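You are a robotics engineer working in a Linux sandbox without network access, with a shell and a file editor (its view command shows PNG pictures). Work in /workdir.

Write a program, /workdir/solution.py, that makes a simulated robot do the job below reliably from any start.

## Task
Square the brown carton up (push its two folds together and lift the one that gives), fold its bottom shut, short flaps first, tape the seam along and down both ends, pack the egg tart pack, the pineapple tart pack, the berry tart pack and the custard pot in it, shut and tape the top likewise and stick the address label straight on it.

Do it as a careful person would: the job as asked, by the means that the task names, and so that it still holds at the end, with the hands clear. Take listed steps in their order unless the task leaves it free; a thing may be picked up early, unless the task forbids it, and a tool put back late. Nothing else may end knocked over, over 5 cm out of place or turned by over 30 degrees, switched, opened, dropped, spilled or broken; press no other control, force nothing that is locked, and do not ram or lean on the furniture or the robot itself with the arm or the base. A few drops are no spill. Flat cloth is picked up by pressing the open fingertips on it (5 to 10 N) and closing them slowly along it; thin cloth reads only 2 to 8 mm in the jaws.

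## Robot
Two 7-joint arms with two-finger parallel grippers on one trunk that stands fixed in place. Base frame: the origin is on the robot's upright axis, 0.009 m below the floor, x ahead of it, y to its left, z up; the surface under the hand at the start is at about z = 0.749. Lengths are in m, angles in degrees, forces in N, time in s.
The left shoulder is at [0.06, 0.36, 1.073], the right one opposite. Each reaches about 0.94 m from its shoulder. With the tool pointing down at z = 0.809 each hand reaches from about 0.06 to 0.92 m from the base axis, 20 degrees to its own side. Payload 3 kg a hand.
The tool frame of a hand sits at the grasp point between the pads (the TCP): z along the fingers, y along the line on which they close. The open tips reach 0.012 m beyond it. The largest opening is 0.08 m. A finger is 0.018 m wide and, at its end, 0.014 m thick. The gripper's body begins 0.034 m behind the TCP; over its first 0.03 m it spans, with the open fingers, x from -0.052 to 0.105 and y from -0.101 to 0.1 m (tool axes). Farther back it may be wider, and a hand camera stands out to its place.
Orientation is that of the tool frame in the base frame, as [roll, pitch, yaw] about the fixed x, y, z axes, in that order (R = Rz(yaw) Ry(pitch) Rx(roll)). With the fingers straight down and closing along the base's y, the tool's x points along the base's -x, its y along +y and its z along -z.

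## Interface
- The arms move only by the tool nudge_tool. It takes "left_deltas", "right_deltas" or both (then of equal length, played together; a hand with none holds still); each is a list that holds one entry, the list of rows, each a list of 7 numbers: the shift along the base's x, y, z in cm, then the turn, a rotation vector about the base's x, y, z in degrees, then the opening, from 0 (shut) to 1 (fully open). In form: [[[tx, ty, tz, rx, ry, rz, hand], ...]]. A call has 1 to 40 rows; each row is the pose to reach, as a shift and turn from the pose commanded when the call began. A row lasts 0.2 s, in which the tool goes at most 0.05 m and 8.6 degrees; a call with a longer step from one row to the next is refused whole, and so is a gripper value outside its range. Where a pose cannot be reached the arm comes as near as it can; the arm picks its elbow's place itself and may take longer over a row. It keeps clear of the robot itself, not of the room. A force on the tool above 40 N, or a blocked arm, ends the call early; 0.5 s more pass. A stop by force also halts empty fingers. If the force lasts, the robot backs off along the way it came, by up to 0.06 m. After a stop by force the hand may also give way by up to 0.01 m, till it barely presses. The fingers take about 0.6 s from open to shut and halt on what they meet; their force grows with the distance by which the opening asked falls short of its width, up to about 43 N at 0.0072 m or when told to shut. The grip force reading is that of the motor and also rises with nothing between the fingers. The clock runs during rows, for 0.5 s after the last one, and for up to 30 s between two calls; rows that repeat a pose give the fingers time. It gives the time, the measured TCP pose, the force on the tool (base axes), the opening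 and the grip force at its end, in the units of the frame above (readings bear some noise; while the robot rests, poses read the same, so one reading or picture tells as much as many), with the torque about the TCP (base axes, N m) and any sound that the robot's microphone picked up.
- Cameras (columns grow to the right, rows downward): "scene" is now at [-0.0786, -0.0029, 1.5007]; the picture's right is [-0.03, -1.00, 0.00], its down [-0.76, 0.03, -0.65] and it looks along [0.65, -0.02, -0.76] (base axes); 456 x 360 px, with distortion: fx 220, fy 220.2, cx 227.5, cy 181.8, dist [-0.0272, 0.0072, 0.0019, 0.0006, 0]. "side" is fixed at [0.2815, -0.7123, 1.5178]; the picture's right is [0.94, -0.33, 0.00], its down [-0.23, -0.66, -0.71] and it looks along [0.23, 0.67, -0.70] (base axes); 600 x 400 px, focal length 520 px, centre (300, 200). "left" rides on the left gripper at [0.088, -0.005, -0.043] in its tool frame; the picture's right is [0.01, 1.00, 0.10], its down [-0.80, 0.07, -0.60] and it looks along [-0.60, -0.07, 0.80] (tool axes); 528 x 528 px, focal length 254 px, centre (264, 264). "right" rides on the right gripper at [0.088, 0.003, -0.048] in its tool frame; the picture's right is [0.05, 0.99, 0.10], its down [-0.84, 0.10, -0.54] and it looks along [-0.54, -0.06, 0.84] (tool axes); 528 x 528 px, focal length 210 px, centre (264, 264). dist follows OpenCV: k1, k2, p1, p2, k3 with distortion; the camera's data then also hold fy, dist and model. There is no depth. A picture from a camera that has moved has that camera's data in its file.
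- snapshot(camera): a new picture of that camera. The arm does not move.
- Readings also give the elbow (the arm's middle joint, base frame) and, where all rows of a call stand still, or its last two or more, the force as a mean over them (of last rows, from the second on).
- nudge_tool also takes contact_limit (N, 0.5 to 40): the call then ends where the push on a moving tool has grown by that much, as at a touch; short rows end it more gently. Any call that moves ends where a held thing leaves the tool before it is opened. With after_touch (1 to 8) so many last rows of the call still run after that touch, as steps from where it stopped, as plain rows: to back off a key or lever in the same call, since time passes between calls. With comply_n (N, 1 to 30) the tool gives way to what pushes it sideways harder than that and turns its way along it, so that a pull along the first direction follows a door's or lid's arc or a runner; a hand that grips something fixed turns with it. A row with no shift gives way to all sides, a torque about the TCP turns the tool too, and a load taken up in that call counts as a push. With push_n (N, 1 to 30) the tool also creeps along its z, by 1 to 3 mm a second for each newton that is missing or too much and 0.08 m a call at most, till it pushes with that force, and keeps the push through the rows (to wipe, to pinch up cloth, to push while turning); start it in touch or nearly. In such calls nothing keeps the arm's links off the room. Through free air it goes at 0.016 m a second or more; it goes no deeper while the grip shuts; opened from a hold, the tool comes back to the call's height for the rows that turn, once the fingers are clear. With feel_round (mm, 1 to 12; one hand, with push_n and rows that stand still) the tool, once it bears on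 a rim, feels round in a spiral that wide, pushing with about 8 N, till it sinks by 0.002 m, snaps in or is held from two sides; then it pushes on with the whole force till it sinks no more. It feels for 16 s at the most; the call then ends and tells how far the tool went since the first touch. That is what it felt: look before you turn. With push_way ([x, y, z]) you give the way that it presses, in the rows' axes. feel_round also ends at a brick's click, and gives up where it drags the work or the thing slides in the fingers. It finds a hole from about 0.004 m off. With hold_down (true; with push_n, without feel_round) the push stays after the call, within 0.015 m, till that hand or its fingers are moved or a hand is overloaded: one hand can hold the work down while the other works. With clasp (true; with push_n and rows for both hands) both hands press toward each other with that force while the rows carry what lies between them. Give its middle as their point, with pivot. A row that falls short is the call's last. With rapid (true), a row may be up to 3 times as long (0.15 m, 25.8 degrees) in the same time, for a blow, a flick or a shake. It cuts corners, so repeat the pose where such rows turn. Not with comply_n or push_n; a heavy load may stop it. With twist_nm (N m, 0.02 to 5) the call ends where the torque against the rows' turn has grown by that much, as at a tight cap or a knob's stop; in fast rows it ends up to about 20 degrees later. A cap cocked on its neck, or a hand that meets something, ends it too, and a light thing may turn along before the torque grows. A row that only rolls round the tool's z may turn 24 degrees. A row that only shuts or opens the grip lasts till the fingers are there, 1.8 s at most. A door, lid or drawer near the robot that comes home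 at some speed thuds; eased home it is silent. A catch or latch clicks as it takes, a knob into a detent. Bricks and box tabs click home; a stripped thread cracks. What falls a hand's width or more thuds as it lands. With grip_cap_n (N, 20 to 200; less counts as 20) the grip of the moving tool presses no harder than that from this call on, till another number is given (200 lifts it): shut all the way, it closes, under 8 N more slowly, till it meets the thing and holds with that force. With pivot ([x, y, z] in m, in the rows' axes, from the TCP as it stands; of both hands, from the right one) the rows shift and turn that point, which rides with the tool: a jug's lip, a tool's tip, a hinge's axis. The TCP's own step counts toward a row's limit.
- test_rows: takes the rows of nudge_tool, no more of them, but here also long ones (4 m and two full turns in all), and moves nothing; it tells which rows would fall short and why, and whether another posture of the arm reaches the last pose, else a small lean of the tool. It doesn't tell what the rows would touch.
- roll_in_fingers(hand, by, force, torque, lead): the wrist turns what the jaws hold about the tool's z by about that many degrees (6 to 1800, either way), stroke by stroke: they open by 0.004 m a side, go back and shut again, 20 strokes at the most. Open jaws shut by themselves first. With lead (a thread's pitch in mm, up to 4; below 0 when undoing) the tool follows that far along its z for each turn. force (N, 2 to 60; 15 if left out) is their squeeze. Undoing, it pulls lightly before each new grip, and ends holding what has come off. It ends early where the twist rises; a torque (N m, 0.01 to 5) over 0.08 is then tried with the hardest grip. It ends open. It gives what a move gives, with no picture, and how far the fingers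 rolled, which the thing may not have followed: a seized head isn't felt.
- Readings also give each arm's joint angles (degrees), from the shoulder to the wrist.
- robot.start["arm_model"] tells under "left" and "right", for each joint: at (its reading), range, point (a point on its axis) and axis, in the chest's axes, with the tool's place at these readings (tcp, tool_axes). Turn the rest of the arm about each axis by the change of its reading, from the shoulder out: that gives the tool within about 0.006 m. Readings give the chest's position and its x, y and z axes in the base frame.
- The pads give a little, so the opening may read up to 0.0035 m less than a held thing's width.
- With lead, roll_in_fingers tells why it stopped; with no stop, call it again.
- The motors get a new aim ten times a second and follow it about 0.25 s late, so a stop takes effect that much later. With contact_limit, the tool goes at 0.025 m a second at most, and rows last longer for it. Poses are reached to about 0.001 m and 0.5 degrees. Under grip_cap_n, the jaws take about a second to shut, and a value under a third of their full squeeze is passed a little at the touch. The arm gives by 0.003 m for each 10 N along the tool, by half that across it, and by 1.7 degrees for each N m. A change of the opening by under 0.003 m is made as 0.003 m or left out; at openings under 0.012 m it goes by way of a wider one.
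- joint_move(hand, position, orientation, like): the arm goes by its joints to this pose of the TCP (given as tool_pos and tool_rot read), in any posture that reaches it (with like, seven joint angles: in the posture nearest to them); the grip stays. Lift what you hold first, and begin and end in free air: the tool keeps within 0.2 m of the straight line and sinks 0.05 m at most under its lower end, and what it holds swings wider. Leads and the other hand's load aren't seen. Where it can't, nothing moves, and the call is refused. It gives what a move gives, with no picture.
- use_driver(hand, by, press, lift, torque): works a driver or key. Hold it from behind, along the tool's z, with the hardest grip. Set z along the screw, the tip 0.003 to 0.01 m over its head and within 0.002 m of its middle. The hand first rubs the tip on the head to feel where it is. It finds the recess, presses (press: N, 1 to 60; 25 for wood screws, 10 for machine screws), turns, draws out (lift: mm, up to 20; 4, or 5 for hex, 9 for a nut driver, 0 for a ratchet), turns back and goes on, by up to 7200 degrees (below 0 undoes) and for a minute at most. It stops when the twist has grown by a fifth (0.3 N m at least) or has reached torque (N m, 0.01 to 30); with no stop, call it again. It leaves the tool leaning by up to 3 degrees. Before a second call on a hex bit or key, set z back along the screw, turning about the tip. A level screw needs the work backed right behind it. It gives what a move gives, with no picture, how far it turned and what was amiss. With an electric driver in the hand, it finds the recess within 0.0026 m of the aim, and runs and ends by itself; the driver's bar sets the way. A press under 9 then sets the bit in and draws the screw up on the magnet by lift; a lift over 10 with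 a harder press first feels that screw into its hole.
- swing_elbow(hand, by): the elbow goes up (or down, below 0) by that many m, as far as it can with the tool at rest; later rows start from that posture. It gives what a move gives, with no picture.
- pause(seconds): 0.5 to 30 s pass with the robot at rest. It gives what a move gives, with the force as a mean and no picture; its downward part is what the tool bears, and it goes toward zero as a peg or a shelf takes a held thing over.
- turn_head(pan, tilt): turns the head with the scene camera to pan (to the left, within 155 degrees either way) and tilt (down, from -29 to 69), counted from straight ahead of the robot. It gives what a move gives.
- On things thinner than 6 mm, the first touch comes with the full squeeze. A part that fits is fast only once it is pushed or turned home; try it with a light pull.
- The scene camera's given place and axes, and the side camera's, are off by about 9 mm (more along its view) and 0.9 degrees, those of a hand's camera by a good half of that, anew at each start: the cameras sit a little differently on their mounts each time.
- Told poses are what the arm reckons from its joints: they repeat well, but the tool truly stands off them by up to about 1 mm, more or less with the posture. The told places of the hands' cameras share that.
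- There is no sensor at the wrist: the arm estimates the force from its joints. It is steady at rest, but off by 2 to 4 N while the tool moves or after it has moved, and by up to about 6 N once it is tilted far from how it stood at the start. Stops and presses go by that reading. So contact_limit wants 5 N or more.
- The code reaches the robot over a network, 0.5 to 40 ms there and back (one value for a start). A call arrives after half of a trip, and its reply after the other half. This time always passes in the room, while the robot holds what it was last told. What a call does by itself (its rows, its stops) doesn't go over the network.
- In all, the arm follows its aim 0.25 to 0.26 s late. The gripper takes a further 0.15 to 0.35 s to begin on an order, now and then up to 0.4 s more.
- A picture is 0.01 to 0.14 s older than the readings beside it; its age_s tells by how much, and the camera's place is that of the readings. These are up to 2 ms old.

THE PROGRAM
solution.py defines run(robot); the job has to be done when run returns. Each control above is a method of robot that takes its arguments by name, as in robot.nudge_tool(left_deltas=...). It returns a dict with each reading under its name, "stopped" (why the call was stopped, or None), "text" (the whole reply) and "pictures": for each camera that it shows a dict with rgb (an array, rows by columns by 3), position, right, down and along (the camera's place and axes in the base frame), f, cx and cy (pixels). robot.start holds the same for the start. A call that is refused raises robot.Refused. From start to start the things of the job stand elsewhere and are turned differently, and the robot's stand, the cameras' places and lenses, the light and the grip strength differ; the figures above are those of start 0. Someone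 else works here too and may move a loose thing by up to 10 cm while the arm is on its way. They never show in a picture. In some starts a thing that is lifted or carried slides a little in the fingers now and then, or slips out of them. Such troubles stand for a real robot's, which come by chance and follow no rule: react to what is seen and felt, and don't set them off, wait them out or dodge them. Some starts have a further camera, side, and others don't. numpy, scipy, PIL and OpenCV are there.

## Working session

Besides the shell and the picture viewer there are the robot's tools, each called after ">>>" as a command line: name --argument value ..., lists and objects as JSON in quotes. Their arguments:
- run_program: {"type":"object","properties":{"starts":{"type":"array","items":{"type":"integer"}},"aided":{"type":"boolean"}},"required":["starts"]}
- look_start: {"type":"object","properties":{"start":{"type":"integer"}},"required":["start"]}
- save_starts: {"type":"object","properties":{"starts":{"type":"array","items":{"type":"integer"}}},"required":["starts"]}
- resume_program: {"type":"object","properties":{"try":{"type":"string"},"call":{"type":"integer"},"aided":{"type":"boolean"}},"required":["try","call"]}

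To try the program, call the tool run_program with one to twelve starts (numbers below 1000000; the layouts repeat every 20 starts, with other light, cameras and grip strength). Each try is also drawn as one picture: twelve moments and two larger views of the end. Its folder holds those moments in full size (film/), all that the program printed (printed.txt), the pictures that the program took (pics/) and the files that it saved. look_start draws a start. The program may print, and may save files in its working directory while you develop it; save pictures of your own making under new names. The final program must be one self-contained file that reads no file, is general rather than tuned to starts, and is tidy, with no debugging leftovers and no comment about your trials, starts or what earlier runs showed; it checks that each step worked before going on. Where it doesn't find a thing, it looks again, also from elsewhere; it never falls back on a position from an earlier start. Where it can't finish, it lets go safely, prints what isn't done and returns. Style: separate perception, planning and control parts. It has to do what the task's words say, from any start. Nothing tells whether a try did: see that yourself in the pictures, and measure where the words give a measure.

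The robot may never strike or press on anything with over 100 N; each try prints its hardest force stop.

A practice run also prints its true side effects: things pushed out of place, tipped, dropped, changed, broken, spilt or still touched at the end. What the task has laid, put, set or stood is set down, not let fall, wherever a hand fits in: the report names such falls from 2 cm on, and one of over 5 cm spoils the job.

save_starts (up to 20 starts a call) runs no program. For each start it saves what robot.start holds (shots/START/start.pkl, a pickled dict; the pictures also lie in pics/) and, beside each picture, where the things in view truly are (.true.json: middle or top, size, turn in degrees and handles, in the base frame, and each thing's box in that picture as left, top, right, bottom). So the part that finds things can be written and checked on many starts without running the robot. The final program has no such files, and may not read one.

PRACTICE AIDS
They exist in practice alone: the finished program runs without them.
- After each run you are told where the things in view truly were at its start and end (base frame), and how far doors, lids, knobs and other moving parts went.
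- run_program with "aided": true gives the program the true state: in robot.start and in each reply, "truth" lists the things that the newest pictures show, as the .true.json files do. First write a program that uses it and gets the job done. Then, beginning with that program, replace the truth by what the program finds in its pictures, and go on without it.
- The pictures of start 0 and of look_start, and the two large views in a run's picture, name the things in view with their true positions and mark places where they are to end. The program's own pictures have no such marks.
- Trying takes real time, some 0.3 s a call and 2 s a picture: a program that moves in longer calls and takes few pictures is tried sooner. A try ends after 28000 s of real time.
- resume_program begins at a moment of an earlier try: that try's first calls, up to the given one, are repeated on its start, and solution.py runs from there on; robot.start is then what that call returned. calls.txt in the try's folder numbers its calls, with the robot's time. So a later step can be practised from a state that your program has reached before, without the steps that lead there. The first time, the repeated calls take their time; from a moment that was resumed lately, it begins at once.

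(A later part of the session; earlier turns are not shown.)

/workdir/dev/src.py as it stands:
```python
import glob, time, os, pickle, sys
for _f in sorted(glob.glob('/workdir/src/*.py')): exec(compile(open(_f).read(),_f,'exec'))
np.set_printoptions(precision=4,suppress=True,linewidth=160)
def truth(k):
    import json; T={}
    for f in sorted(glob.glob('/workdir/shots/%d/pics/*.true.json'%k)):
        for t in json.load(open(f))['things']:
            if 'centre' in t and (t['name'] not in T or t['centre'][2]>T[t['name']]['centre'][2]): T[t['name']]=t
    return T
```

```bash
cd /workdir && cat src/e_strokes.py; cat dev/go dev/ov; cat dev/run.py
```

```text
# ======================================================================================
# Planning: the strokes of the hands
#
# A stage is {hand: pose}; a hand that it doesn't name waits. A stroke is {section: stages}.
# ======================================================================================

END = {"left": -1, "right": 1}    # at which end of the carton's x axis each hand works
PACKING_LEAN = 11                 # a hand that leans away from its camera by this much fits into the carton


def tips(place, pointing, camera_side):
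    """The tool's pose with its fingertips at a place."""
    return aim(np.array(place, float), pointing, camera_side) @ shift(0, 0, -TIP)


def both(pose_at_end, *arguments):
    return {hand: pose_at_end(end, *arguments) for hand, end in END.items()}


def solo(hand, poses):
    return [{hand: frame} for frame in poses]


def moved(stage, motion):
    return {hand: motion @ frame for hand, frame in stage.items()}


def up(height):
    return shift(0, 0, height)


def whole(stroke):
    return [stage for section in stroke.values() for stage in section]


def squaring(blank, press=0.005):
    """One hand bears against the -x fold; the other lifts the +x fold and bends the creases past square."""
    holder, lifter = HANDS if blank.frame[1, 0] < 0 else HANDS[::-1]

    def on_folds(angle, gap=0.0):
        swell = np.interp(angle, (0, 90), (0, 0.004))
        gap += swell + np.interp(angle, (15, 40), (-0.008, 0))
        slide, lean = 0.16 * (1 - cos(min(angle, 80))), np.interp(angle, (40, 75, 100), (3, 32, 46))
        radius = 0.16 - np.interp(angle, (90, 103, 140), (0, press, 0))
        low = shift(slide - blank.FOLD - gap, 0, np.interp(lean, (3, 32, 46), (0.003, 0.016, 0.031)))
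        high = shift(0.04 + slide + gap + radius * cos(angle), 0, 0.004 + swell + radius * sin(angle))
        return {holder: blank.frame @ low @ turn(Y, -lean) @ tips((-FINGER_HALF, 0, 0), -Z, -X),
                lifter: blank.frame @ high @ turn(Y, np.interp(angle, (10, 90), (-3, -45)))
                @ tips((FINGER_HALF, 0, -0.007), -Z, X)}

    beside, along = on_folds(2, 0.015), blank.frame[:3, 0]
    back = [up(0.003 + press) @ on_folds(angle)[lifter] for angle in (125, 110, 95, 80)]
    return {"near": [moved(beside, up(0.11)), moved(beside, up(0.02)), beside],
            "lift": [on_folds(angle) for angle in (2, 9, 15, 20, 30)],
            "raise": [on_folds(angle) for angle in (45, 60, 70, 80, 85, 90, 95, 100, 103)],
            "make way": solo(holder, [shift(way) @ on_folds(103)[holder]
                                      for way in (0.01 * Z - 0.015 * along, 0.2 * Z - 0.14 * along)]),
            "bend": solo(lifter, [on_folds(angle)[lifter] for angle in (110, 120, 130, 140)]),
            "leave": solo(lifter, back + [shift(0.03 * along + 0.05 * Z) @ back[-1]])}


def carry_path(carton, goal, lift):
    """The carton on its way to another place and side."""
    steps = max(1, round(abs(goal["tip"] - carton["tip"]) / 10), round(apart(carton.frame, goal.frame)[1] / 10))
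    return [carton.but(up(lift) @ blend(carton.frame, goal.frame, part), tip=carton["tip"] * (1 - part) + goal["tip"] * part)
            for part in np.linspace(0, 1, steps + 1)] + [goal]


def along_with(stage, carton, path):
    return [moved(stage, later.middle() @ inv(carton.middle())) for later in path]


def clasping(carton, goal, squeeze=0.005):
    """Both hands press on the end walls and carry the carton.

    They point down, unless flaps stand in their way or they are to roll it by a quarter turn. Where level hands
    would come too low, they slope; then they find no friction, and only shove the carton over the table.
    """
    def on_wall(end, gap):
        wall = carton.deck() @ shift(end * (carton.HALF[0] + gap), 0, 0)
        if goal["tip"] != carton["tip"]:
            hold = shift(0, -0.02 if carton["tip"] % 180 else -0.04, -0.04) @ turn(X, 45)
        elif carton["tip"] % 180 == 0 and carton[carton.upper_end() + "+y"] < 80:
            hold = up(-0.03)
        else:
            return wall @ tips((0, 0, -0.03), -Z - 0.05 * end * X, end * X) @ shift(FINGER_HALF, 0, 0)
        return wall @ hold @ tips(ORIGIN, -end * X * cos(slope) - Z * sin(slope), Z) @ shift(-FINGER_HALF, 0, 0)

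    slope, lift = (30, 0) if carton.stands_open() else (8, 0.018)
    near = [moved(both(on_wall, 0.035), up(0.07)), both(on_wall, 0.015), both(on_wall, 0.006)]
    carry = along_with(both(on_wall, -squeeze), carton, carry_path(carton, goal, lift))
    off = [along_with(both(on_wall, gap), carton, [goal])[0] for gap in (0.015, 0.035)]
    return {"near": near, "squeeze": [both(on_wall, -squeeze)], "carry": carry[:-1], "lower": carry[-1:],
            "leave": [off[0], moved(off[1], up(0.07))]}


def tipping_path(carton, goal):
    """The lying carton is raised until it hangs with its lower edge in place, and then tipped over that edge."""
    def on_edge(frame, angle):
        rise = (carton.WALL + carton.BOARD) / 2
        return carton.but(frame @ shift(0, carton.HALF[1] * sin(angle) + rise * (1 - cos(angle)), 0), tip=-270 - angle)

    towed = goal.frame @ inv(on_edge(pose(), 90).frame)
    return ([on_edge(up(0.004) @ blend(carton.frame, towed, part), 4 + 36 * part) for part in np.linspace(0, 1, 5)]
            + [on_edge(up(0.001) @ towed, angle) for angle in range(50, 91, 10)])


def tipping(carton, goal):
    """The right hand takes the lying carton by its upper long flap and tips it onto its bottom."""
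    pinch = carton.deck() @ tips((0.075, 0.018 - carton.FLAP - carton.WALL / 2, -0.002), Y - X, -Y)
    tip = along_with({"right": pinch}, carton, tipping_path(carton, goal))
    return {"near": solo("right", [pinch @ up(-0.08), pinch]), "tip": tip,
            "leave": solo("right", [tip[-1]["right"] @ up(-0.08)])}


def splaying(carton):
    """Both hands bend the long top flaps outward, so that a hand fits between them."""
    def on_flap(end, out, height):
        return (carton.deck() @ tips((0, -end * out, height), -Z * cos(15) + end * Y * sin(15), -end * Y)
                @ shift(-FINGER_HALF, 0, 0))

    bend = [both(on_flap, 0.0815 + 0.055 * sin(angle) - 0.002 * cos(angle), 0.055 * cos(angle) + 0.002 * (sin(angle) - 1))
            for angle in range(0, 91, 15)]
    return {"near": [both(on_flap, 0.065, 0.14), both(on_flap, 0.065, 0.056)], "bend": bend,
            "leave": bend[:2:-1] + [both(on_flap, 0.11, 0.14)]}


def folding_shorts(carton, angles, camera_sides=(-1, -1)):
    """The inner finger of each hand bends a short flap in, to its angle ({end: angle})."""
    def on_flap(end, out, height):
        return (carton.deck() @ shift(end * out, 0, height) @ turn(Y, 8 * end)
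                @ tips((end * WIDEST / 2, 0, 0), -Z, camera_sides[end > 0] * Y))

    def bent(end, least_height):
        angle = angles[end]
        return on_flap(end, 0.1217 - 0.036 * sin(angle) + 0.002 * cos(angle),
                       max(0.036 * cos(angle) + 0.002 * sin(angle) - 0.006, least_height))

    near = [both(on_flap, *spot) for spot in ((0.18, 0.13), (0.155, 0.1), (0.15, 0.055))]
    bend = [both(on_flap, *spot) for spot in ((0.138, 0.055), (0.118, 0.05), (0.104, 0.035), (0.1, 0.01))]
    return {"near": near, "bend": bend + [both(bent, -0.006), both(bent, -1)], "leave": [bend[-1], near[1], near[0]]}


def on_long_flap(end, carton, angle):
    """Shut fingers behind a long flap: the left hand's at +y, the right hand's at -y."""
    radius, lean = np.interp(angle, (0, 45, 90), (0.08, 0.055, 0.05)), np.interp(angle, (0, 60), (12, 25))
    spot = 0, end * (radius * sin(angle) - 0.0815), radius * cos(angle) - np.interp(angle, (0, 45), (0.017, 0.002))
    tool = tips(spot, -Z * cos(lean) + end * (Y * sin(lean) - X * sin(20)), -end * Y)
    inward = end * Y * cos(max(angle, 0)) - Z * sin(max(angle, 0))
    return carton.deck() @ shift(-inward * (0.002 + abs(inward @ tool[:3, :2]) @ (FINGER_HALF, FINGER_THICK))) @ tool


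def folding_longs(carton, behind, catch):
    """Both hands bend the long flaps shut, from an angle behind them.

    With `catch`, the right hand holds both short flaps down until the first long flap lies over them.
    """
    def stages(*angles):
        return [both(on_long_flap, carton, angle) for angle in angles]

    half = stages(*np.linspace(behind, 40, 7))
    above = {hand: frame @ up(-0.07) for hand, frame in half[0].items()}
    stroke = {"near": [above], "half": half}
    if catch:
        over, *down = (carton.deck() @ tips((s, -0.045, height), -Z, -Y)
                       for s, height in ((0, 0.09), (-0.012, 0.045), (0, 0.02), (0, -0.004)))
        stroke = {"near": [{"left": above["left"], "right": over}] + solo("right", down),
                  "first": solo("left", [stage["left"] for stage in half]) + solo("right", [over]),
                  "half": solo("right", [up(0.03) @ above["right"]] + [stage["right"] for stage in [above] + half])}
    return {**stroke, "bend": stages(60, 75, 85, 92, 97), "leave": stages(50) + [moved(*stages(10), up(0.05))]}


GUN_GRIP = shift(-0.048, -0.018, Gun.MIDDLE + 0.001) @ turn(Y, -28) @ aim(ORIGIN, -Z, X)


def taping(carton, grip=GUN_GRIP):
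    """The roller goes up the +x wall, along the seam and down the -x wall while the left hand holds the carton.

    The gun can yield in the jaws, so a few degrees of `pry` keep its roller pressed on.
    """
    def roller(s, height, slope, pry=0):
        tool = aim(np.array([s, 0, height]), -Y, X * cos(slope) - Z * sin(slope)) @ shift(-Gun.ROLLER) @ grip
        return {"right": carton.deck() @ turn(Y, pry, tool[:3, 3]) @ tool}

    def over_edge(s, first, slopes, pries):
        return [roller(s + 0.0175 * cos(angle), 0.0175 * sin(angle) - 0.006, slope, pry)
                for angle, slope, pry in zip(range(first, first + 91, 15), slopes, pries)]

    def astride(side, height, lean=0):
        return {"left": carton.deck() @ tips((-0.1, side, height), -Z * cos(lean) + X * sin(lean), -X)}

    def beside(side, height):
        return {"left": carton.deck() @ tips((0.04, side, height), -Z + 0.1 * (X - Y), Y - X)}

    return {"hold": [{**astride(0, 0.1, 22), **roller(0.18, -0.01, 80)}, astride(0, 0.004, 22), astride(0, 0.001),
                     astride(0, -0.005)],
            "near": [roller(0.16, -0.048, 80), roller(0.145, -0.048, 80)],
            "first end": [roller(0.1365, -0.048, 80, 4)] + over_edge(0.118, 0, [80] * 7, (7, 7, 6.5, 5.5, 4, 2, 0)),
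            "tack": [roller(0.07, 0.0118, 82)],
            "make way": [astride(0, 0.05), astride(0.22, 0.09)],
            "seam": [roller(0, 0.011, 70), roller(-0.06, 0.011, 50), roller(-0.1, 0.011, 34, 1)],
            "come back": [beside(0.13, 0.05), beside(0.05, 0.015)],
            "hold again": [beside(0.05, -0.005)],
            "last end": over_edge(-0.118, 90, np.linspace(30, 15, 7), (1.5, 1.5, 1.5, 1.5, 1, 0.5, 0))
            + [roller(s, height, 15) for s, height in ((-0.133, -0.005), (-0.13, -0.006), (-0.124, -0.041))],
            "cut": [roller(-0.125, -0.043, slope) for slope in (28, 33, 37, 40, 43, 46)]
            + [roller(s, -0.044, slope) for s, slope in ((-0.124, 49), (-0.122, 51), (-0.119, 52))],
            "leave": [roller(-0.165, -0.04, 45), beside(0.05, 0.06)]}


def grips(thing):
    """Poses of the tool in a thing's frame to take it by, the handiest first."""
    if isinstance(thing, Gun):
        return [GUN_GRIP]
    offsets = dict.fromkeys(np.array([0, 0.18, -0.18, 0.45, -0.45, 0.72, -0.72]) * (thing["length"] - thing["width"]))
    return [turn(Z, yaw) @ tips((offset, 0, thing["height"] - 0.016), -Z * cos(lean) + X * sin(lean), X)
            for offset in offsets for lean in (PACKING_LEAN, 0, -6, 30) for yaw in range(0, 360, max(thing.period, 45))]


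def fit_for_packing(grip):
    """Whether a thing that is held so passes the carton's rim and comes down about level."""
    return norm(grip[:2, 3]) < 0.016 and abs(grip[2, 0] - sin(PACKING_LEAN)) < sin(13)


def opening_for(thing):
    return 0.05 if isinstance(thing, Gun) else min(thing["width"] + 0.012, WIDEST)


def setting_down(hand, tool):
    """Down to a pose and up again."""
    over, near = up(0.09) @ tool, up(0.025) @ tool
    return {"near": solo(hand, [over, near]), "down": solo(hand, [tool]), "leave": solo(hand, [over])}


def packing(carton, hand, thing, grip, end, floor, camera_side):
    """Lower a thing onto a floor in the carton; at an end (-1 or 1), push it there, where the hand doesn't fit."""
    def inside(s, height, tilt):
        return (carton.frame @ shift(s, -0.003 * camera_side, height) @ turn(Y, -tilt)
                @ tips(ORIGIN, -Z * cos(PACKING_LEAN) + camera_side * Y * sin(PACKING_LEAN), camera_side * Y))

    s, tilt = 0.029 * end, 12 * end or 4 * (floor < 0.02)
    lowest = thing.but(inside(s, 0, tilt) @ inv(grip)).blocks()[0].corners()[:, 2].min()
    height = carton.frame[2, 3] + floor + 0.001 - lowest
    stroke = {"near": [inside(s, 0.24, tilt), inside(s, height + 0.02, tilt)], "down": [inside(s, height, tilt)],
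              "clear": [inside(0.7 * s, height + 0.03, tilt)]}
    if end:
        low = max(0.022, thing["height"] - 0.022)
        stroke["behind"] = [inside(-0.018 * end, level, -6 * end) for level in (height + 0.03, low)]
        stroke["push"] = [inside(0.008 * end, low - 0.004, 8 * end)]
    stroke["leave"] = [inside(0, 0.13, 0), inside(0, 0.24, 0)]
    return {section: solo(hand, poses) for section, poses in stroke.items()}


def on_label(frame, heading, camera_side, slope, out=0.0, height=0.0):
    """The right hand at a side of the label's free end, one finger over it and one under it."""
    way = turn(Z, heading)[:3, 0]
    spot = np.array([-0.048, -0.02 * np.sign(heading), height]) - out * way
    return {"right": frame @ tips(spot, way * cos(slope) - Z * sin(slope), camera_side * np.cross(way, Z))}


def peeling(label, hold, slope):
    """`hold` is the hand's heading against the label and the side of its camera."""
    pinch = on_label(label.frame, *hold, slope)
    return {"near": [on_label(label.frame, *hold, slope, 0.04, height) for height in (0.08, 0)], "pinch": [pinch],
            "peel": [moved(pinch, shift(height * Z - back * label.frame[:3, 0]))
                     for back, height in ((0.01, 0.005), (0.03, 0.015), (0.05, 0.045), (0.06, 0.1))]}


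def over_label(spot, hold, x, y, height):
    """The left hand over the label, leaning away from the right one."""
    away = np.sign(hold[0]) * Y
    return {"left": spot @ tips(x * X + y * away + (height + 0.003) * Z, -Z * cos(20) - away * sin(20), away)}


def sticking(spot, hold, slope):
    """The right hand lays the label on a spot; the left presses it on while the right lets go."""
    def holder(out, height):
        return on_label(spot, *hold, slope, out, height)

    return {"lay": [{**holder(0, 0.09), **over_label(spot, hold, 0, 0.1, 0.1)}, holder(0, 0.016)],
            "near": [over_label(spot, hold, 0.01, 0.01, 0.015)], "pin": [over_label(spot, hold, 0.01, 0.01, -0.003)],
            "let go": [holder(0, 0.022), holder(0.05, 0.022)],
            "leave": [holder(0.06, 0.08), over_label(spot, hold, 0.01, 0.02, 0.06)]}


def pressing(spot, hold):
    """The left hand presses on each quarter of the label."""
    return {quarter: [over_label(spot, hold, *quarter, height) for height in (0.04, 0.008, -0.003, 0.04)]
            for quarter in itertools.product((0.028, -0.028), (0.022, -0.022))}


def viewpoint(place, bearing, height=0.27):
    """A hand that points down, its camera seeing a place from that side."""
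    side = turn(Z, bearing)[:3, 0]
    return tips(place + 0.6 * height * side + height * Z, -Z, side)


def survey_poses(hand, twist):
    """Poses from which a hand's camera sees the table from all sides."""
    mirror = np.array([1, -END[hand], 1])
    return [tips(mirror * place, mirror * pointing, at(turn(Z, twist), mirror * side)) for place, pointing, side in (
        ((0.57, 0.31, 1.05), -Z, (-0.15, 1, 0)), ((0.6, 0.38, 1.06), -Z, -X), ((0.65, 0.22, 1.03), (-0.52, 0, -0.85), -X),
        ((0.48, 0.1, 1.04), -Z, (-1, 0.3, 0)), ((0.58, 0.12, 1.06), -Z, (-0.4, -1, 0)), ((0.51, 0.09, 1.05), (0, -0.56, -0.83), -Y))]


#!/bin/bash
# dev/go first last [state_run] : write the dev stub
printf "import sys; sys.path.insert(0,'/workdir/dev')\nimport run as dev\ndef run(robot): dev.main(robot,%s,%s,%s,%s)\n" $1 $2 "$([ -n "$3" ] && echo "'$3'" || echo None)" ${4:-2} > /workdir/solution.py
cd /workdir/dev && python3 -c "import run" && mkdir -p /workdir/bak && cat /workdir/src/*.py > /workdir/bak/$(ls /workdir/runs | tail -1 | cut -c1-3)_next.py
#!/bin/bash
# dev/ov run starts... : troubles only
r=$1; shift; for k in "$@"; do echo "--- $k"; awk '/^== /{s=$2} /!!|! |slid|out of reach|stopped|reach cost 0.[789]|Error/{print s":"$0}' /workdir/runs/${r}_start$k/log.txt | grep -v "touch(\*\[down\]) .*hand): touch\|refused\|cut short\|slid.*\[ *-\?[01]\. *-\?[01]\. -[3-6]\.\]" | sed "s/ [a-z]\{2,3\}-\?[0-9]\+//g; s/, /,/g; s/  */ /g; s/the force on the tool passed its limit at//; s/(the readings.*//; s/'stopped': //" | cut -c1-150; done
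"""dev wrapper: logs, state pickles, truth comparison"""
import sys; sys.path.insert(0,'/workdir/dev')
import src
from src import *
import traceback, copyreg
def log(*a):
    with open('log.txt','a') as f: print(*a,file=f)
class Spy:
    def __init__(s,robot): s.r=robot; s.start=robot.start; s.Refused=robot.Refused; s.last=robot.start; s.mute=0; s.n=0; s.T={}; s.seen={}; s.t=robot.start['time_s']
    def __getattr__(s,name):
        def call(**a):
            try: r=getattr(s.r,name)(**a)
            except s.Refused as e: log('  ! refused',name,str(e)[:60],*([a['hand'],s.last[a['hand']+'_joint angles'],np.round(a['like'])] if 'like' in a else [])); raise
            s.n+=1; s.t=r.get('time_s',s.t); s.last={**s.last,**r}
            if name not in('snapshot',): s.seen={}
            for t in r.get('truth',[]): s.T[t['name']]=s.seen[t['name']]=t
            if s.mute: return r
            if name=='nudge_tool' or r.get('stopped') or r.get('heard') or a.get('seconds',0)>1:
                fr=[f for f in traceback.extract_stack() if 'g_job' in f.filename]; line=fr[-1].line.replace('arms.','').replace('stroke','').replace('self.','').replace('"','')[:34] if fr else ''
                ex={k[:28]:v for k,v in r.items() if not k.startswith(('left_','right_','chest','head','time','text','truth','pict')) and 'joints allow' not in k and 'so far' not in k and 'stopped in' not in k and v}
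                if 'stopped' in ex: ex['stopped']=ex['stopped'].replace('stopped in ','').replace('the force on the tool changed by as much as was asked','touch').split('; the commanded')[0][:150]
                ang=' '.join(''.join(w[0] if w!='back' else 'k' for w in n.split()[2:])+'%.0f'%t['now'] for n,t in sorted(s.seen.items()) if abs(t.get('now',0))>2 and abs(t.get('now',0)-90)>2 and n.split()[-2:] not in (['back','wall'],['right','wall']))
                log('  .%d'%s.n,line,*['%s%s w%.1f'%(h[0].upper(),np.round(r[h+'_wrist_force']).astype(int).tolist(),1000*r[h+'_gripper_width'])+('g%.0f'%r[h+'_grip_force'])*(r[h+'_grip_force']>.5 and r[h+'_gripper_width']>.012) for h in HANDS if h+'_deltas' in a or name!='nudge_tool'],ang,'!'+str(ex) if ex else '')
            return r
        return call
def true_frame(T,thing):
    g=lambda n: np.array(T[n]['centre']) if n in T else None
    if isinstance(thing,Carton):
        f,k,l,r=[g('brown carton'+n) for n in ('',' back wall',' left wall',' right wall')]
        c=(l+r)/2 if l is not None and r is not None else (f+k)/2 if f is not None and k is not None else None
        return None if c is None or 'brown carton' not in T else flat(*c,math.degrees(math.atan2(*(r-l)[1::-1])) if l is not None and r is not None else T['brown carton']['yaw'])
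    t=T.get('brown carton' if isinstance(thing,Blank) else thing.name.replace('tape','red tape'))
    return t and flat(*t['centre'],t.get('yaw',0)+90*isinstance(thing,Label))@shift(.08*isinstance(thing,Blank),0,0)
def err(T,thing):
    F=true_frame(T,thing)
    if F is None: return 'no truth'
    return 'err %.1f,%.1f,%.1f'%(*1000*at(inv(F),thing.frame[:3,3])[:2],wrap(yaw_of(thing.frame)-yaw_of(F),thing.period)*(thing.period>20))
def instrument(spy,job):
    scores=[]; f0,r0,v0,s0,p0,u0=src.fit,src.recognise,Eyes.views,Eyes.still_there,Arms.reach,Arms.plan
    def fit(*a,**k): r=f0(*a,**k); scores.append(r); return r
    def dump(tag,thing,views,free):
        pickle.dump(dict(thing=thing.but(),free=free,others=job.world.hiding(thing),T=dict(spy.T),corr=job.eyes.corrections,views=[{k:v for k,v in w.__dict__.items() if k in('camera','rgb','lens','told','covered')} for w in views]),open('%s_%04d.pkl'%(tag,spy.n),'wb'))
    def recognise(world,thing,views,freedoms=PLACE,anywhere=False):
        if len(views)<5: dump('look',thing,views,freedoms)
        scores.clear(); before=thing.but(); ok=r0(world,thing,views,freedoms,anywhere)
        if len(views)<5 or not ok: log(' see#%d'%spy.n,thing.name[:9],''.join(v.camera[0] for v in views),*['%.2f'%r[1] for r in scores],'moved %.0f'%(1000*thing.offset_from(before)),err(spy.T,thing),*['%s=%.3g'%(m,thing[m]) for m in freedoms if m in thing.measures],'' if ok else '! FAILED')
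        return ok
    def still(self,thing,cameras,*a,**k):
        V=[]; self.views=lambda c:(V.extend(v0(self,c)),V)[1]; scores.clear(); ok=s0(self,thing,cameras,*a,**k); del self.views; b=max(scores,key=lambda r:r[1])
        if not ok or b[1]<.6 or isinstance(thing,Blank): dump('still',thing,V,PLACE)
        log(' still#%d'%spy.n,thing.name[:9],'%.2f'%b[1],'off %.0f'%(1000*b[0].offset_from(thing)),err(spy.T,thing),'' if ok else '! NO'); return ok
    t0=src.taped_length; tiles=[]
    def taped(views,face,length):
        r=t0(views,face,length); log(' taped %.0f/%.0f'%(1000*r,1000*length))
        if length<.1:
            v=max(views,key=lambda v:unit(v.frame[:3,3]-face[:3,3])@face[:3,2]); g=np.stack(np.meshgrid(np.arange(-.01,.11,.001),np.arange(-.06,.06,.001),[0],indexing='ij'),-1)[:,:,0]
            tiles.append(cv2.remap(v.rgb,np.float32(v.project(at(face,g))),None,cv2.INTER_LINEAR)); cv2.imwrite('ends.png',np.hstack(tiles)[...,::-1])
        return r
    src.taped_length=taped
    c0=src.calibrate
    def calibrate(views):
        pickle.dump(dict(T=dict(spy.T),views=[{k:v for k,v in w.__dict__.items() if k in('camera','rgb','lens','told','covered')} for w in views]),open('survey_%04d.pkl'%spy.n,'wb')); return c0(views)
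    src.calibrate=calibrate
    last=[0]
    def plan(self,stages,alone=False):
        r=u0(self,stages,alone)
        if not alone: last[0]=r[1]
        return r
    def reach(self,stages):
        try: p0(self,stages)
        finally:
            if last[0]>.55: log(' reach cost %.2f'%last[0])
    k0=Arms._call; slid={}
    def _call(self,control,**a):
        k0(self,control,**a)
        for hand,(thing,grip) in self.world.held.items():
            t=spy.seen.get(thing.name.replace('tape','red tape'))
            if t and control!='snapshot' and not isinstance(thing,Label):
                c=at(thing.frame,0,0,.029 if isinstance(thing,Gun) else thing['height']/2); d=1000*(np.array(t['centre'])-c)@thing.frame[:3,:3]
                if norm(d-slid.get(thing.name,ORIGIN))>(5 if isinstance(thing,Gun) else 3): log('  ~slid',thing.name[:9],d.round(),'tilt',t.get('tilt'),'(%.0f)'%math.degrees(math.acos(min(1,thing.frame[2,2])))); slid[thing.name]=d
    Arms._call=_call
    src.fit,src.recognise,Eyes.still_there,Arms.reach,Arms.plan=fit,recognise,still,reach,plan
    src.print=lambda *a:(log('!!',*a),print(*a))
def save(job,spy,i):
    r=job.arms.robot; job.arms.robot=None; rd=job.arms.reading; job.arms.reading={k:v for k,v in rd.items() if k!='pictures'}
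    pickle.dump((job,spy.n,spy.T),open('state_%02d.pkl'%i,'wb')); job.arms.robot=r; job.arms.reading=rd
def main(robot,first=0,last=99,state=None,attempts=2):
    spy=Spy(robot); job=Job(spy); t0=time.time(); src.ATTEMPTS=attempts
    if state:
        job,spy.n,spy.T=pickle.load(open('/workdir/runs/%s/state_%02d.pkl'%(state,first),'rb')); job.arms.robot=spy
    instrument(spy,job)
    for i,(name,step) in enumerate(job.steps()):
        if first<=i<=last:
            log('== %d %s @%d t%.0f (%ds)'%(i,name,spy.n,spy.t,time.time()-t0))
            try: job.attempt(step)
            except Trouble as e: log('!!! gave up',e); print('gave up at',i,name); save(job,spy,99); return
            except Exception: log('!!!',traceback.format_exc()[-900:]); print('crash at',i); save(job,spy,99); return
            if i==0:
                W=job.world; log(' h %.4f'%W.height,'(%.4f)'%(spy.T['brown carton']['centre'][2]-.002) if spy.T else '','work',job.work_place[:2,3],*[t.name[:3]+err(spy.T,t)[3:] for t in W.goods+[W.gun,W.label,W.carton]])
            save(job,spy,i+1)
    if last>50: log('== 30 clear up @%d'%spy.n); job.attempt(job.clear_up); job.attempt(job.arms.park)
    log('== end @%d t%.0f (%ds)'%(spy.n,spy.t,time.time()-t0))
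def exp(robot,state,i,n=0):
    """experiment from any moment, with the job saved before step i"""
    spy=Spy(robot); job,_,spy.T=pickle.load(open('/workdir/runs/%s/state_%02d.pkl'%(state,i),'rb')); spy.n=n
    job.arms.__init__(spy,job.world); instrument(spy,job); k=[0]
    def snap(*cams):
        for c in cams or ['scene']: cv2.imwrite('x%02d_%s.png'%(k[0],c),spy.snapshot(camera=c)['pictures'][c]['rgb'][...,::-1])
        k[0]+=1
    def tr(*names): log('    T',*[(n[-9:],t.get('centre'),t.get('yaw'),t.get('tilt'),t.get('now')) for n in names for t in [spy.seen.get(n,{})]])
    return job,job.arms,job.world,snap,tr
```

```bash
cd /workdir && cat dev/lg; cat dev/ed.py; dev/lg runs/080_start42 1 6 130 | cut -c1-140 | head -120
```

```text
#!/bin/bash
# dev/lg run first last : log of these steps, without uninformative lines
awk -v a=$2 -v b=$3 '/^== [0-9]/{s=$2} s>=a&&s<=b' /workdir/runs/$1/log.txt | grep -v "^  \.[0-9]* \(grip(openings\|eyes\.\|reach\)[^!]*$" | sed "s/move(\[//; s/\], [0-9.]*\(, settle=2\)\?)//; s/move(stages, speed)/roll/; s/{'heard': //; s/, /,/g; s/  */ /g" | cut -c1-${4:-170}
def sub(f,*pairs):
    import glob
    p=f if '/' in f else glob.glob('/workdir/src/%s*.py'%f)[0]; s=open(p).read()
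    for a,b in zip(pairs[::2],pairs[1::2]):
        if '...»' in a:
            x,y=a.split('...»'); i=s.index(x); j=s.index(y,i+len(x)); s=s[:i]+b+s[j:]
        else:
            assert s.count(a)==1,(s.count(a),a); s=s.replace(a,b)
    open(p,'w').write(s)awk: fatal: cannot open file `/workdir/runs/runs/080_start42/log.txt' for reading: No such file or directory
```

```bash
cd /workdir && dev/lg 080_start42 1 6 130 | head -100; grep -h "skew=" runs/0[78]*/log.txt | awk '{print $NF}' | tr '\n' ' '
```

```text
== 1 square the carton up @42 t49 (97s)
 still#46 tape gun 0.79 off 1 err -0.0,-0.7,-0.7 
 .47 feel_way([near]) R[1,4,2] w50.0 
 still#49 tape gun 0.44 off 2 err -0.0,-0.7,-0.7 
 .50 expect(not touch(*[down],limit=10 R[2,5,2] w50.0 
 still#52 tape gun 0.57 off 1 err -0.0,-0.7,-0.7 
 .53 grip({hand: 0},grip_cap_n=200) R[2,4,1] w22.0g42 
 .54 leave R[1,2,-4] w22.0g42 
 .58 feel_way([near]) R[0,4,0] w22.0g42 
 .59 touch(*[down]) R[2,2,-2] w22.0g42 !{'stopped': 'row 11 (right hand): touch'}
 .60 grip({hand: opening}) R[2,2,2] w50.0 
 .61 leave]) R[2,1,0] w50.0 
 see#63 tape gun r 0.74 moved 2 err 0.6,0.9,-0.4 
 still#68 berry tar 0.96 off 1 err -0.3,-0.2,-0.4 
 .69 feel_way([near]) R[1,1,2] w67.0 
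 still#71 berry tar 0.97 off 1 err -0.3,-0.2,-0.4 
 .72 expect(not touch(*[down],limit=10 R[0,1,1] w67.0 
 still#74 berry tar 0.96 off 1 err -0.3,-0.2,-0.4 
 .75 grip({hand: thing[width] - SQUEEZE R[0,-1,3] w54.2g12 
 .76 leave R[1,2,1] w54.2g12 
 .80 feel_way([near]) R[2,3,1] w54.2g12 
 .81 touch(*[down]) R[0,0,2] w54.2g11 !{'stopped': 'row 11 (right hand): touch'}
 .82 grip({hand: opening}) R[0,0,1] w67.2 
 .83 leave]) R[2,4,0] w67.2 
 see#85 berry tar r 0.96 moved 1 err -0.3,-0.7,0.4 
 still#94 flat cart 0.69 off 7 err 0.1,0.1,0.1 
 .95 feel_way([near][:-1]) L[0,-1,1] w50.0 R[2,1,2] w50.0 
 still#99 flat cart 0.56 off 7 err 0.1,0.1,0.1 
 .100 near][-1: L[-1,0,0] w50.0 R[0,2,1] w50.0 
 .101 lift L[-1,6,2] w50.0 R[1,-4,0] w50.0 lw30 
 .102 raise L[-3,5,1] w50.0 R[1,-6,22] w50.0 lw106 
 .103 make way][:1 L[-1,0,0] w50.0 lw100 
 .104 make way][1: L[-2,0,1] w50.0 lw100 
 .105 bend R[4,-2,3] w50.0 lw134 !{'stopped': 'row 11 (right hand): the force on the tool passed its limit at 47 N (the readings a
!! Trouble: a move was cut short (stopped in row 11 (right hand): the force on the tool passed its limit at 47 N (the readings are
 .109 world.carton = eyes.locate(world.c L[-1,0,0] w80.0 R[4,2,0] w80.0 lw82 
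 see#113 flat cart lrs 0.18 0.28 0.10 0.36 moved 0 err -148.3,15.9,0.1 ! FAILED
 see#113 flat cart lrs 0.18 0.28 0.10 0.36 moved 0 err -148.3,15.9,0.1 ! FAILED
 see#113 carton lrs 0.49 0.50 0.48 0.24 moved 0 err -16.7,16.2,-0.5 ! FAILED
 ! refused joint_move it found no way there; nothing moved left [49.4,-20.3,-1.8,146.9,-0.7,53.6,-14.9] [ 60. -27. 4. 144. 2. 64. 
 ! refused joint_move it found no way there; nothing moved left [52.6,-23.9,2.8,145.3,1.2,58.6,9.3] [ 60. -27. 4. 144. 2. 64. 34.]
 ! refused joint_move it found no way there; nothing moved left [54.7,-25.8,4.7,144.6,2.1,61.1,21.1] [ 60. -27. 4. 144. 2. 64. 34.
 .117 world.carton = eyes.locate(world.c L[-1,0,2] w80.0 lw82 
 see#121 flat cart lrs 0.18 0.42 0.32 0.36 moved 0 err -148.3,15.9,0.1 ! FAILED
 see#121 flat cart lrs 0.18 0.42 0.32 0.36 moved 0 err -148.3,15.9,0.1 ! FAILED
 see#121 carton lrs 0.57 0.50 0.57 0.37 moved 34 err 11.0,0.7,0.2 
 see#131 berry tar lrs 0.94 moved 1 err -0.5,-0.1,0.4 
 see#137 carton lrs 0.92 moved 11 err 0.3,-0.1,-0.1 skew=7.98 
== 2 bring the carton between the arms @137 t228 (321s)
 still#144 custard p 0.93 off 1 err -0.4,-0.2,-0.0 
 .145 feel_way([near]) R[1,2,1] w72.9 lw82 
 still#147 custard p 0.93 off 2 err -0.4,-0.2,-0.0 
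 .148 expect(not touch(*[down],limit=10 R[2,2,2] w72.9 lw82 
 still#150 custard p 0.53 off 2 err -0.4,-0.2,-0.0 
 .151 grip({hand: thing[width] - SQUEEZE R[2,2,2] w58.7g8 lw82 
 .152 leave R[0,2,0] w58.7g8 lw82 
 .154 feel_way([near]) R[2,3,2] w58.7g7 lw82 
 .155 touch(*[down]) R[2,0,5] w58.7g8 lw82 
 .156 grip({hand: opening}) R[3,1,2] w72.7 lw82 
 .157 leave]) R[2,3,0] w72.7 lw82 
 see#159 custard p r 0.93 moved 1 err 1.4,0.5,-0.0 
 still#168 carton 0.93 off 1 err 0.3,-0.1,-0.1 
 .169 feel_way([near]) L[-1,1,1] w60.0 R[1,2,0] w59.6 lw83 
 .170 squeeze L[-1,9,2] w60.0 R[2,-5,2] w59.7 lw87 
 .171 squeeze L[-2,12,2] w60.0 R[0,-7,5] w59.7 
 .172 squeeze L[-2,16,2] w60.0 R[2,-12,3] w59.7 
 .173 carry],0.1,turning=25) L[-4,7,0] w60.0 R[6,-6,1] w59.7 lw86 
 .174 touch(*[lower],limit=10) L[-2,2,1] w60.0 R[2,4,1] w59.6 lw87 !{'stopped': 'row 7 (right hand): touch'}
 .175 leave L[0,-1,1] w60.0 R[3,1,-1] w59.6 lw82 
 see#182 carton lrs 0.79 moved 7 err -0.1,-0.2,0.0 
== 3 turn the carton bottom up @182 t301 (408s)
 still#191 carton 0.82 off 1 err -0.1,-0.2,0.0 
 .192 feel_way([near]) L[-1,1,1] w40.0 R[2,3,0] w39.6 lw83 
 .193 squeeze L[-4,6,3] w39.8 R[5,1,0] w39.7g1 lw86 
 .194 squeeze L[-5,7,4] w39.8 R[4,-1,-1] w39.7 lw88 
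 .195 squeeze L[-6,10,5] w39.7 R[6,-4,1] w39.8g1 
 .196 squeeze L[-8,12,6] w39.7 R[8,-6,2] w39.9g1 
 .197 carry],0.1,turning=25) L[-7,11,0] w39.9 R[7,-6,-1] w39.6 
 .198 touch(*[lower],limit=10) L[-6,11,9] w39.9 R[6,-8,1] w39.6 
 .199 leave L[0,-1,1] w40.0 R[2,6,-2] w39.6 
 see#208 carton lrs 0.46 moved 0 err -0.9,0.4,0.3 ! FAILED
 see#208 carton lrs 0.46 0.46 0.27 0.26 moved 0 err -0.9,0.4,0.3 ! FAILED
 ! refused joint_move it found no way there; nothing moved right [11.9,-22.2,5.5,129.6,2.4,72.4,-46.7] [ 25. -35. 3. 131. 2. 84. -
 ! refused joint_move it found no way there; nothing moved right [18.6,-28.5,4.5,130.3,2.3,78.1,-24.4] [ 25. -35. 3. 131. 2. 84. -
 ! refused joint_move it found no way there; nothing moved right [21.6,-31.8,4.3,130.9,2.4,80.8,-13.4] [ 25. -35. 3. 131. 2. 84. -
 see#216 carton lrs 0.59 moved 13 err 10.6,1.3,-0.7 
 see#216 carton lrs 0.59 0.59 0.59 0.19 moved 0 err 10.6,1.3,-0.7 
== 4 fold the short flaps at the bottom @216 t351 (468s)
 still#222 carton 0.71 off 23 err 10.6,1.3,-0.7 ! NO
 see#228 carton lrs 0.50 moved 0 err 10.6,1.3,-0.7 ! FAILED
 see#228 carton lrs 0.50 0.50 0.33 0.27 moved 0 err 10.6,1.3,-0.7 ! FAILED
 ! refused joint_move it found no way there; nothing moved right [13.9,-21.7,2.6,129.3,1.0,72.3,-46.9] [ 28. -35. 0. 131. 0. 84. -
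 ! refused joint_move it found no way there; nothing moved right [20.3,-28.2,1.9,130.0,0.9,78.2,-24.5] [ 28. -35. 0. 131. 0. 84. -
 ! refused joint_move it found no way there; nothing moved right [23.4,-31.6,1.6,130.7,0.9,80.8,-13.6] [ 28. -35. 0. 131. 0. 84. -
 see#236 carton lrs 0.59 moved 1 err 10.7,1.1,-0.6 
 see#236 carton lrs 0.59 0.58 0.58 0.27 moved 0 err 10.7,1.1,-0.6 
 .239 near L[0,-1,3] w80.0 R[1,2,1] w79.6 
 .240 bend L[1,-3,7] w80.0 R[1,4,7] w79.9g2 lbf146 rbf146 
 .241 wait(7) L[1,-2,6] w80.0 R[1,4,6] w79.9g2 lbf147 rbf146 
 .242 leave L[0,-1,0] w80.0 R[1,3,1] w79.6 rbf88 
skew=0.479 skew=0.415 skew=0.346 skew=0.584 skew=0.365 skew=0.37 skew=-0.0261 skew=-0.0763 skew=0.0032 skew=-0.214 skew=0.478 skew=0.607 skew=-0.0885 skew=-0.0672 skew=0.483 skew=0.44 skew=0.707 skew=0.156 skew=0.782 skew=-0.281 skew=-0.199 skew=-0.477 skew=7.98 skew=0.486 skew=-0.46 skew=0.344 
```

```bash
cd /workdir && sed -n 1,60p src/d_planning.py && sed -n 20,157p src/a_geometry.py | grep -v '^$'; cat dev/lk.py
```

```text
# ======================================================================================
# Planning: the arms' kinematics, clearance, postures and routes
# ======================================================================================

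JOINT_LOW = np.array([-164, -99, -164, 6, -164, -33, -209.0])
JOINT_HIGH = np.array([164, 99, 164, 174, 164, 179, 119.0])
MIRROR = {"left": -1, "right": 1}
SHOULDER = {"left": np.array([0.06, 0.36, 1.073]), "right": np.array([0.06, -0.36, 1.073])}
UPPER_ARM, FOREARM, ELBOW_OFFSET, WRIST_OFFSET, TOOL_LENGTH = 0.316, 0.384, 0.0825, 0.088, 0.207
LINKS = np.array([(0, 0, 0), (0, 0, 0), (0, 0, UPPER_ARM), (ELBOW_OFFSET, 0, 0), (-ELBOW_OFFSET, 0, FOREARM),
                  (0, 0, 0), (-WRIST_OFFSET, 0, 0)])
PARKED = np.array([-35, -38, 0, 135, 0, 83, -10.0])
AT_REST = dict.fromkeys(HANDS, PARKED)
WIDEST = 0.08          # the largest opening
TIP = 0.012            # the fingertips beyond the TCP
FINGER_HALF = 0.009    # half a finger's width, along the tool's x
FINGER_THICK = 0.014   # along the tool's y
PALM_BALLS = np.array([(0, y, z, 0.023) for y in (-0.08, -0.055, -0.028, 0, 0.028, 0.055, 0.08) for z in (-0.058, -0.088)]
                      + [(0.088, 0, -0.061, 0.021), (0.088, 0, -0.09, 0.018), (0.07, 0, -0.125, 0.03),
                         (-0.036, 0, -0.06, 0.017), (-0.036, 0, -0.09, 0.017), (0, 0.065, -0.125, 0.028)])
ARM_RADII = np.array([0.065, 0.062, 0.062, 0.062, 0.06, 0.06, 0.055, 0.036, 0.036, 0.058, 0.055, 0.05, 0.05, 0.05, 0.048])
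ARM_LINKS = 12         # so many of the arm's balls lie behind the wrist
ROBOT_BLOCKS = [Block(pose(), (-0.3, -0.5, 0), (0.2, 0.5, 0.75)), Block(pose(), (-0.22, -0.1, 0), (-0.02, 0.1, 1.6))]


def hand_balls(opening, load=NO_BALLS):
    """The hand and what it carries, as balls in the tool frame."""
    side = (opening + FINGER_THICK) / 2
    fingers = [(0, s * (side + out), z, radius) for s in (-1, 1)
               for out, z, radius in ((0, 0.004, 0.008), (0, -0.008, 0.009), (0.004, -0.025, 0.012))]
    return np.vstack([fingers, PALM_BALLS, load])


def hand_blocks(tool, opening):
    """The hand as its own camera sees it."""
    fingers = [Block(tool, (-0.013, s * (opening / 2 - 0.004), back), (0.013, s * (opening / 2 + thick), front))
               for s in (-1, 1) for thick, back, front in ((0.02, -0.02, 0.016), (0.034, -0.04, -0.012))]
    return fingers + [Block(tool, (-0.025, -0.1, -0.06), (0.025, 0.1, -0.032))]


def clearance(centres, radii, blocks):
    """The least distance between balls (..., n, 3) and blocks."""
    return np.min([(block.distance(centres) - radii).min(-1) for block in blocks], axis=0)


def path_clearance(poses, balls, blocks):
    """The same for balls that ride with the tool through some poses."""
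    return clearance(np.array([at(frame, balls[:, :3]) for frame in poses]), balls[:, 3], blocks).min()


def spin(axis, angles):
    """Rotation matrices about a coordinate axis; angles in radians."""
    i, j = (axis + 1) % 3, (axis + 2) % 3
    matrices = np.zeros(angles.shape + (3, 3))
    matrices[..., axis, axis] = 1
    matrices[..., i, i] = matrices[..., j, j] = np.cos(angles)
    matrices[..., j, i], matrices[..., i, j] = np.sin(angles), -np.sin(angles)
    return matrices


    """A step did not work as it should."""
# ======================================================================================
# Geometry
# ======================================================================================
X, Y, Z = np.eye(3)
ORIGIN = np.zeros(3)
HANDS = ("left", "right")
OTHER = {"left": "right", "right": "left"}
inv, norm = np.linalg.inv, np.linalg.norm
def sin(angle):
    return np.sin(np.radians(angle))
def cos(angle):
    return np.cos(np.radians(angle))
def wrap(angle, period=360):
    return (angle + period / 2) % period - period / 2
def unit(vector):
    return np.asarray(vector, float) / norm(vector)
def pose(place=ORIGIN, rotation=np.eye(3)):
    frame = np.eye(4)
    frame[:3, :3], frame[:3, 3] = rotation, place
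    return frame
def shift(*way):
    return pose(way[0] if len(way) == 1 else way)
def turn(axis, angle, about=ORIGIN):
    rotation = cv2.Rodrigues(unit(axis) * math.radians(angle))[0]
    return pose(about - rotation @ about, rotation)
def flat(x, y, z, yaw):
    """A level frame."""
    return shift(x, y, z) @ turn(Z, yaw)
def aim(place, z_axis, x_hint):
    """The frame with this z axis whose x axis lies nearest to the hint."""
    z_axis = unit(z_axis)
    x_axis = unit(x_hint - z_axis * np.dot(x_hint, z_axis))
    return pose(place, np.column_stack([x_axis, np.cross(z_axis, x_axis), z_axis]))
def at(frame, *points):
    """Carry a point, or an array of points, out of a frame."""
    return np.asarray(points[0] if len(points) == 1 else points, float) @ frame[:3, :3].T + frame[:3, 3]
def yaw_of(frame):
    return math.degrees(math.atan2(frame[1, 0], frame[0, 0]))
def rotation_between(first, second):
    return Rotation.from_matrix(second[:3, :3] @ first[:3, :3].T).as_rotvec(degrees=True)
def apart(first, second):
    """Distance and angle between two poses."""
    return norm(second[:3, 3] - first[:3, 3]), norm(rotation_between(first, second))
def blend(first, second, part):
    rotation = Rotation.from_rotvec(rotation_between(first, second) * part, degrees=True).as_matrix()
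    return pose(first[:3, 3] * (1 - part) + second[:3, 3] * part, rotation @ first[:3, :3])
def subdivide(stages, length, angle):
    """Cut stages ({hand: pose}) into short steps: {hand: poses}. A hand that a stage doesn't name waits."""
    rows = {hand: [frame] for stage in stages[::-1] for hand, frame in stage.items()}
    for stage in stages[1:]:
        legs = {hand: (poses[-1], stage.get(hand, poses[-1])) for hand, poses in rows.items()}
        count = max(1, math.ceil((np.array([apart(*leg) for leg in legs.values()]) / (length, angle)).max() - 1e-6))
        for hand, leg in legs.items():
            rows[hand] += [blend(*leg, (i + 1) / count) for i in range(count)]
    return rows
NO_BALLS = np.zeros((0, 4))
BOX_CORNERS = np.array(list(itertools.product((-1, 1), repeat=3)))
DRUM_CORNERS = np.array([(cos(angle), sin(angle), z) for angle in range(0, 360, 15) for z in (-1, 1)])
class Block:
    """A box between two corners in a frame, or the upright drum that fits in it."""
    def __init__(self, frame, low, high, drum=False):
        self.frame = frame @ shift((np.array(low) + high) / 2)
        self.half, self.drum = abs(np.array(high) - low) / 2, drum
    def distance(self, points):
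        inside = abs((points - self.frame[:3, 3]) @ self.frame[:3, :3])
        beyond = inside - self.half
        if self.drum:
            beyond = np.stack([norm(inside[..., :2], axis=-1) - self.half[0], beyond[..., 2]], -1)
        return norm(np.maximum(beyond, 0), axis=-1) + np.minimum(beyond.max(-1), 0)
    def hides(self, eye, points):
        """Which points lie behind this block, seen from the eye."""
        start, ways = at(inv(self.frame), eye), (points - eye) @ self.frame[:3, :3] + 1e-12
        crossings = np.sort([(side * (self.half + 0.002) - start) / ways for side in (-1, 1)], axis=0)
        enter, leave = crossings[0].max(1), crossings[1].min(1)
        return (0 < leave) & (enter < np.minimum(leave, 1 - 0.012 / norm(ways, axis=1)))
    def corners(self):
        return at(self.frame, (DRUM_CORNERS if self.drum else BOX_CORNERS) * self.half)
    def points(self, pitch, inset=0.0):
        """A grid of points that fills the block."""
        inner = np.maximum(self.half - inset, 0)
        grid = np.array(list(itertools.product(*(np.linspace(-h, h, math.ceil(2 * h / pitch) + 1) for h in inner))))
        if self.drum:
            grid[:, :2] *= inner[0] / np.maximum(norm(grid[:, :2], axis=1, keepdims=True), inner[0])
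        return at(self.frame, grid)
    def balls(self):
        """Balls (x, y, z, radius) that fill the block."""
        radius = np.clip(self.half.min(), 0.006, 0.016)
        return np.insert(self.points(0.036, radius), 3, radius, axis=1)
def carry_balls(frame, balls):
    return np.column_stack([at(frame, balls[:, :3]), balls[:, 3]])
"""lk.py pkl [anywhere] : redo a look, draw it to v/a.png"""
from st import *
def draw(V,things,colour,scale=.6):
    ims=[]
    for v in V:
        im=v.rgb.copy(); m=v.mask(colour); im[m&~ndimage.binary_erosion(m)]=(0,255,255); im[v.covered]//=2
        for t,c in zip(things,((255,255,0),(255,0,255),(0,0,255))):
            s=v.silhouette(t.coloured_blocks()); im[s&~ndimage.binary_erosion(s)]=c
        ims.append(cv2.resize(im,None,fx=528*scale/im.shape[0],fy=528*scale/im.shape[0],interpolation=cv2.INTER_AREA)[:int(528*scale)])
    cv2.imwrite('/workdir/v/a.png',np.hstack(ims)[...,::-1])
def load(f):
    D=pickle.load(open('/workdir/runs/'+f+'.pkl','rb')); W=state(f.split('/')[0],1).world if os.path.exists('/workdir/runs/%s/state_01.pkl'%f.split('/')[0]) else state(f.split('/')[0].split('start')[1]).world; W.hiding=lambda t:D['others']; return D,W,mkviews(D)
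if __name__=='__main__':
    from run import err
    for f in sys.argv[1:]:
        D,W,V=load(f); t=D['thing']; tw,s=fit(t,V,D['free'],D['others']); out=[f,'%.2f'%s,err(D['T'],tw)]
        for g in guess(t,V,TABLE_GRID[W.table.distance(TABLE_GRID+.5*Z)<.03]+W.height*Z):
            t2,s2=fit(g,V,D['free'],D['others']); out+=['| guess',err(D['T'],g)[4:],'-> %.2f'%s2,err(D['T'],t2)[4:]]
            if s2>s: tw,s=t2,s2
        print(*out)
    draw(V,[t,tw],t.colour,.75)
```

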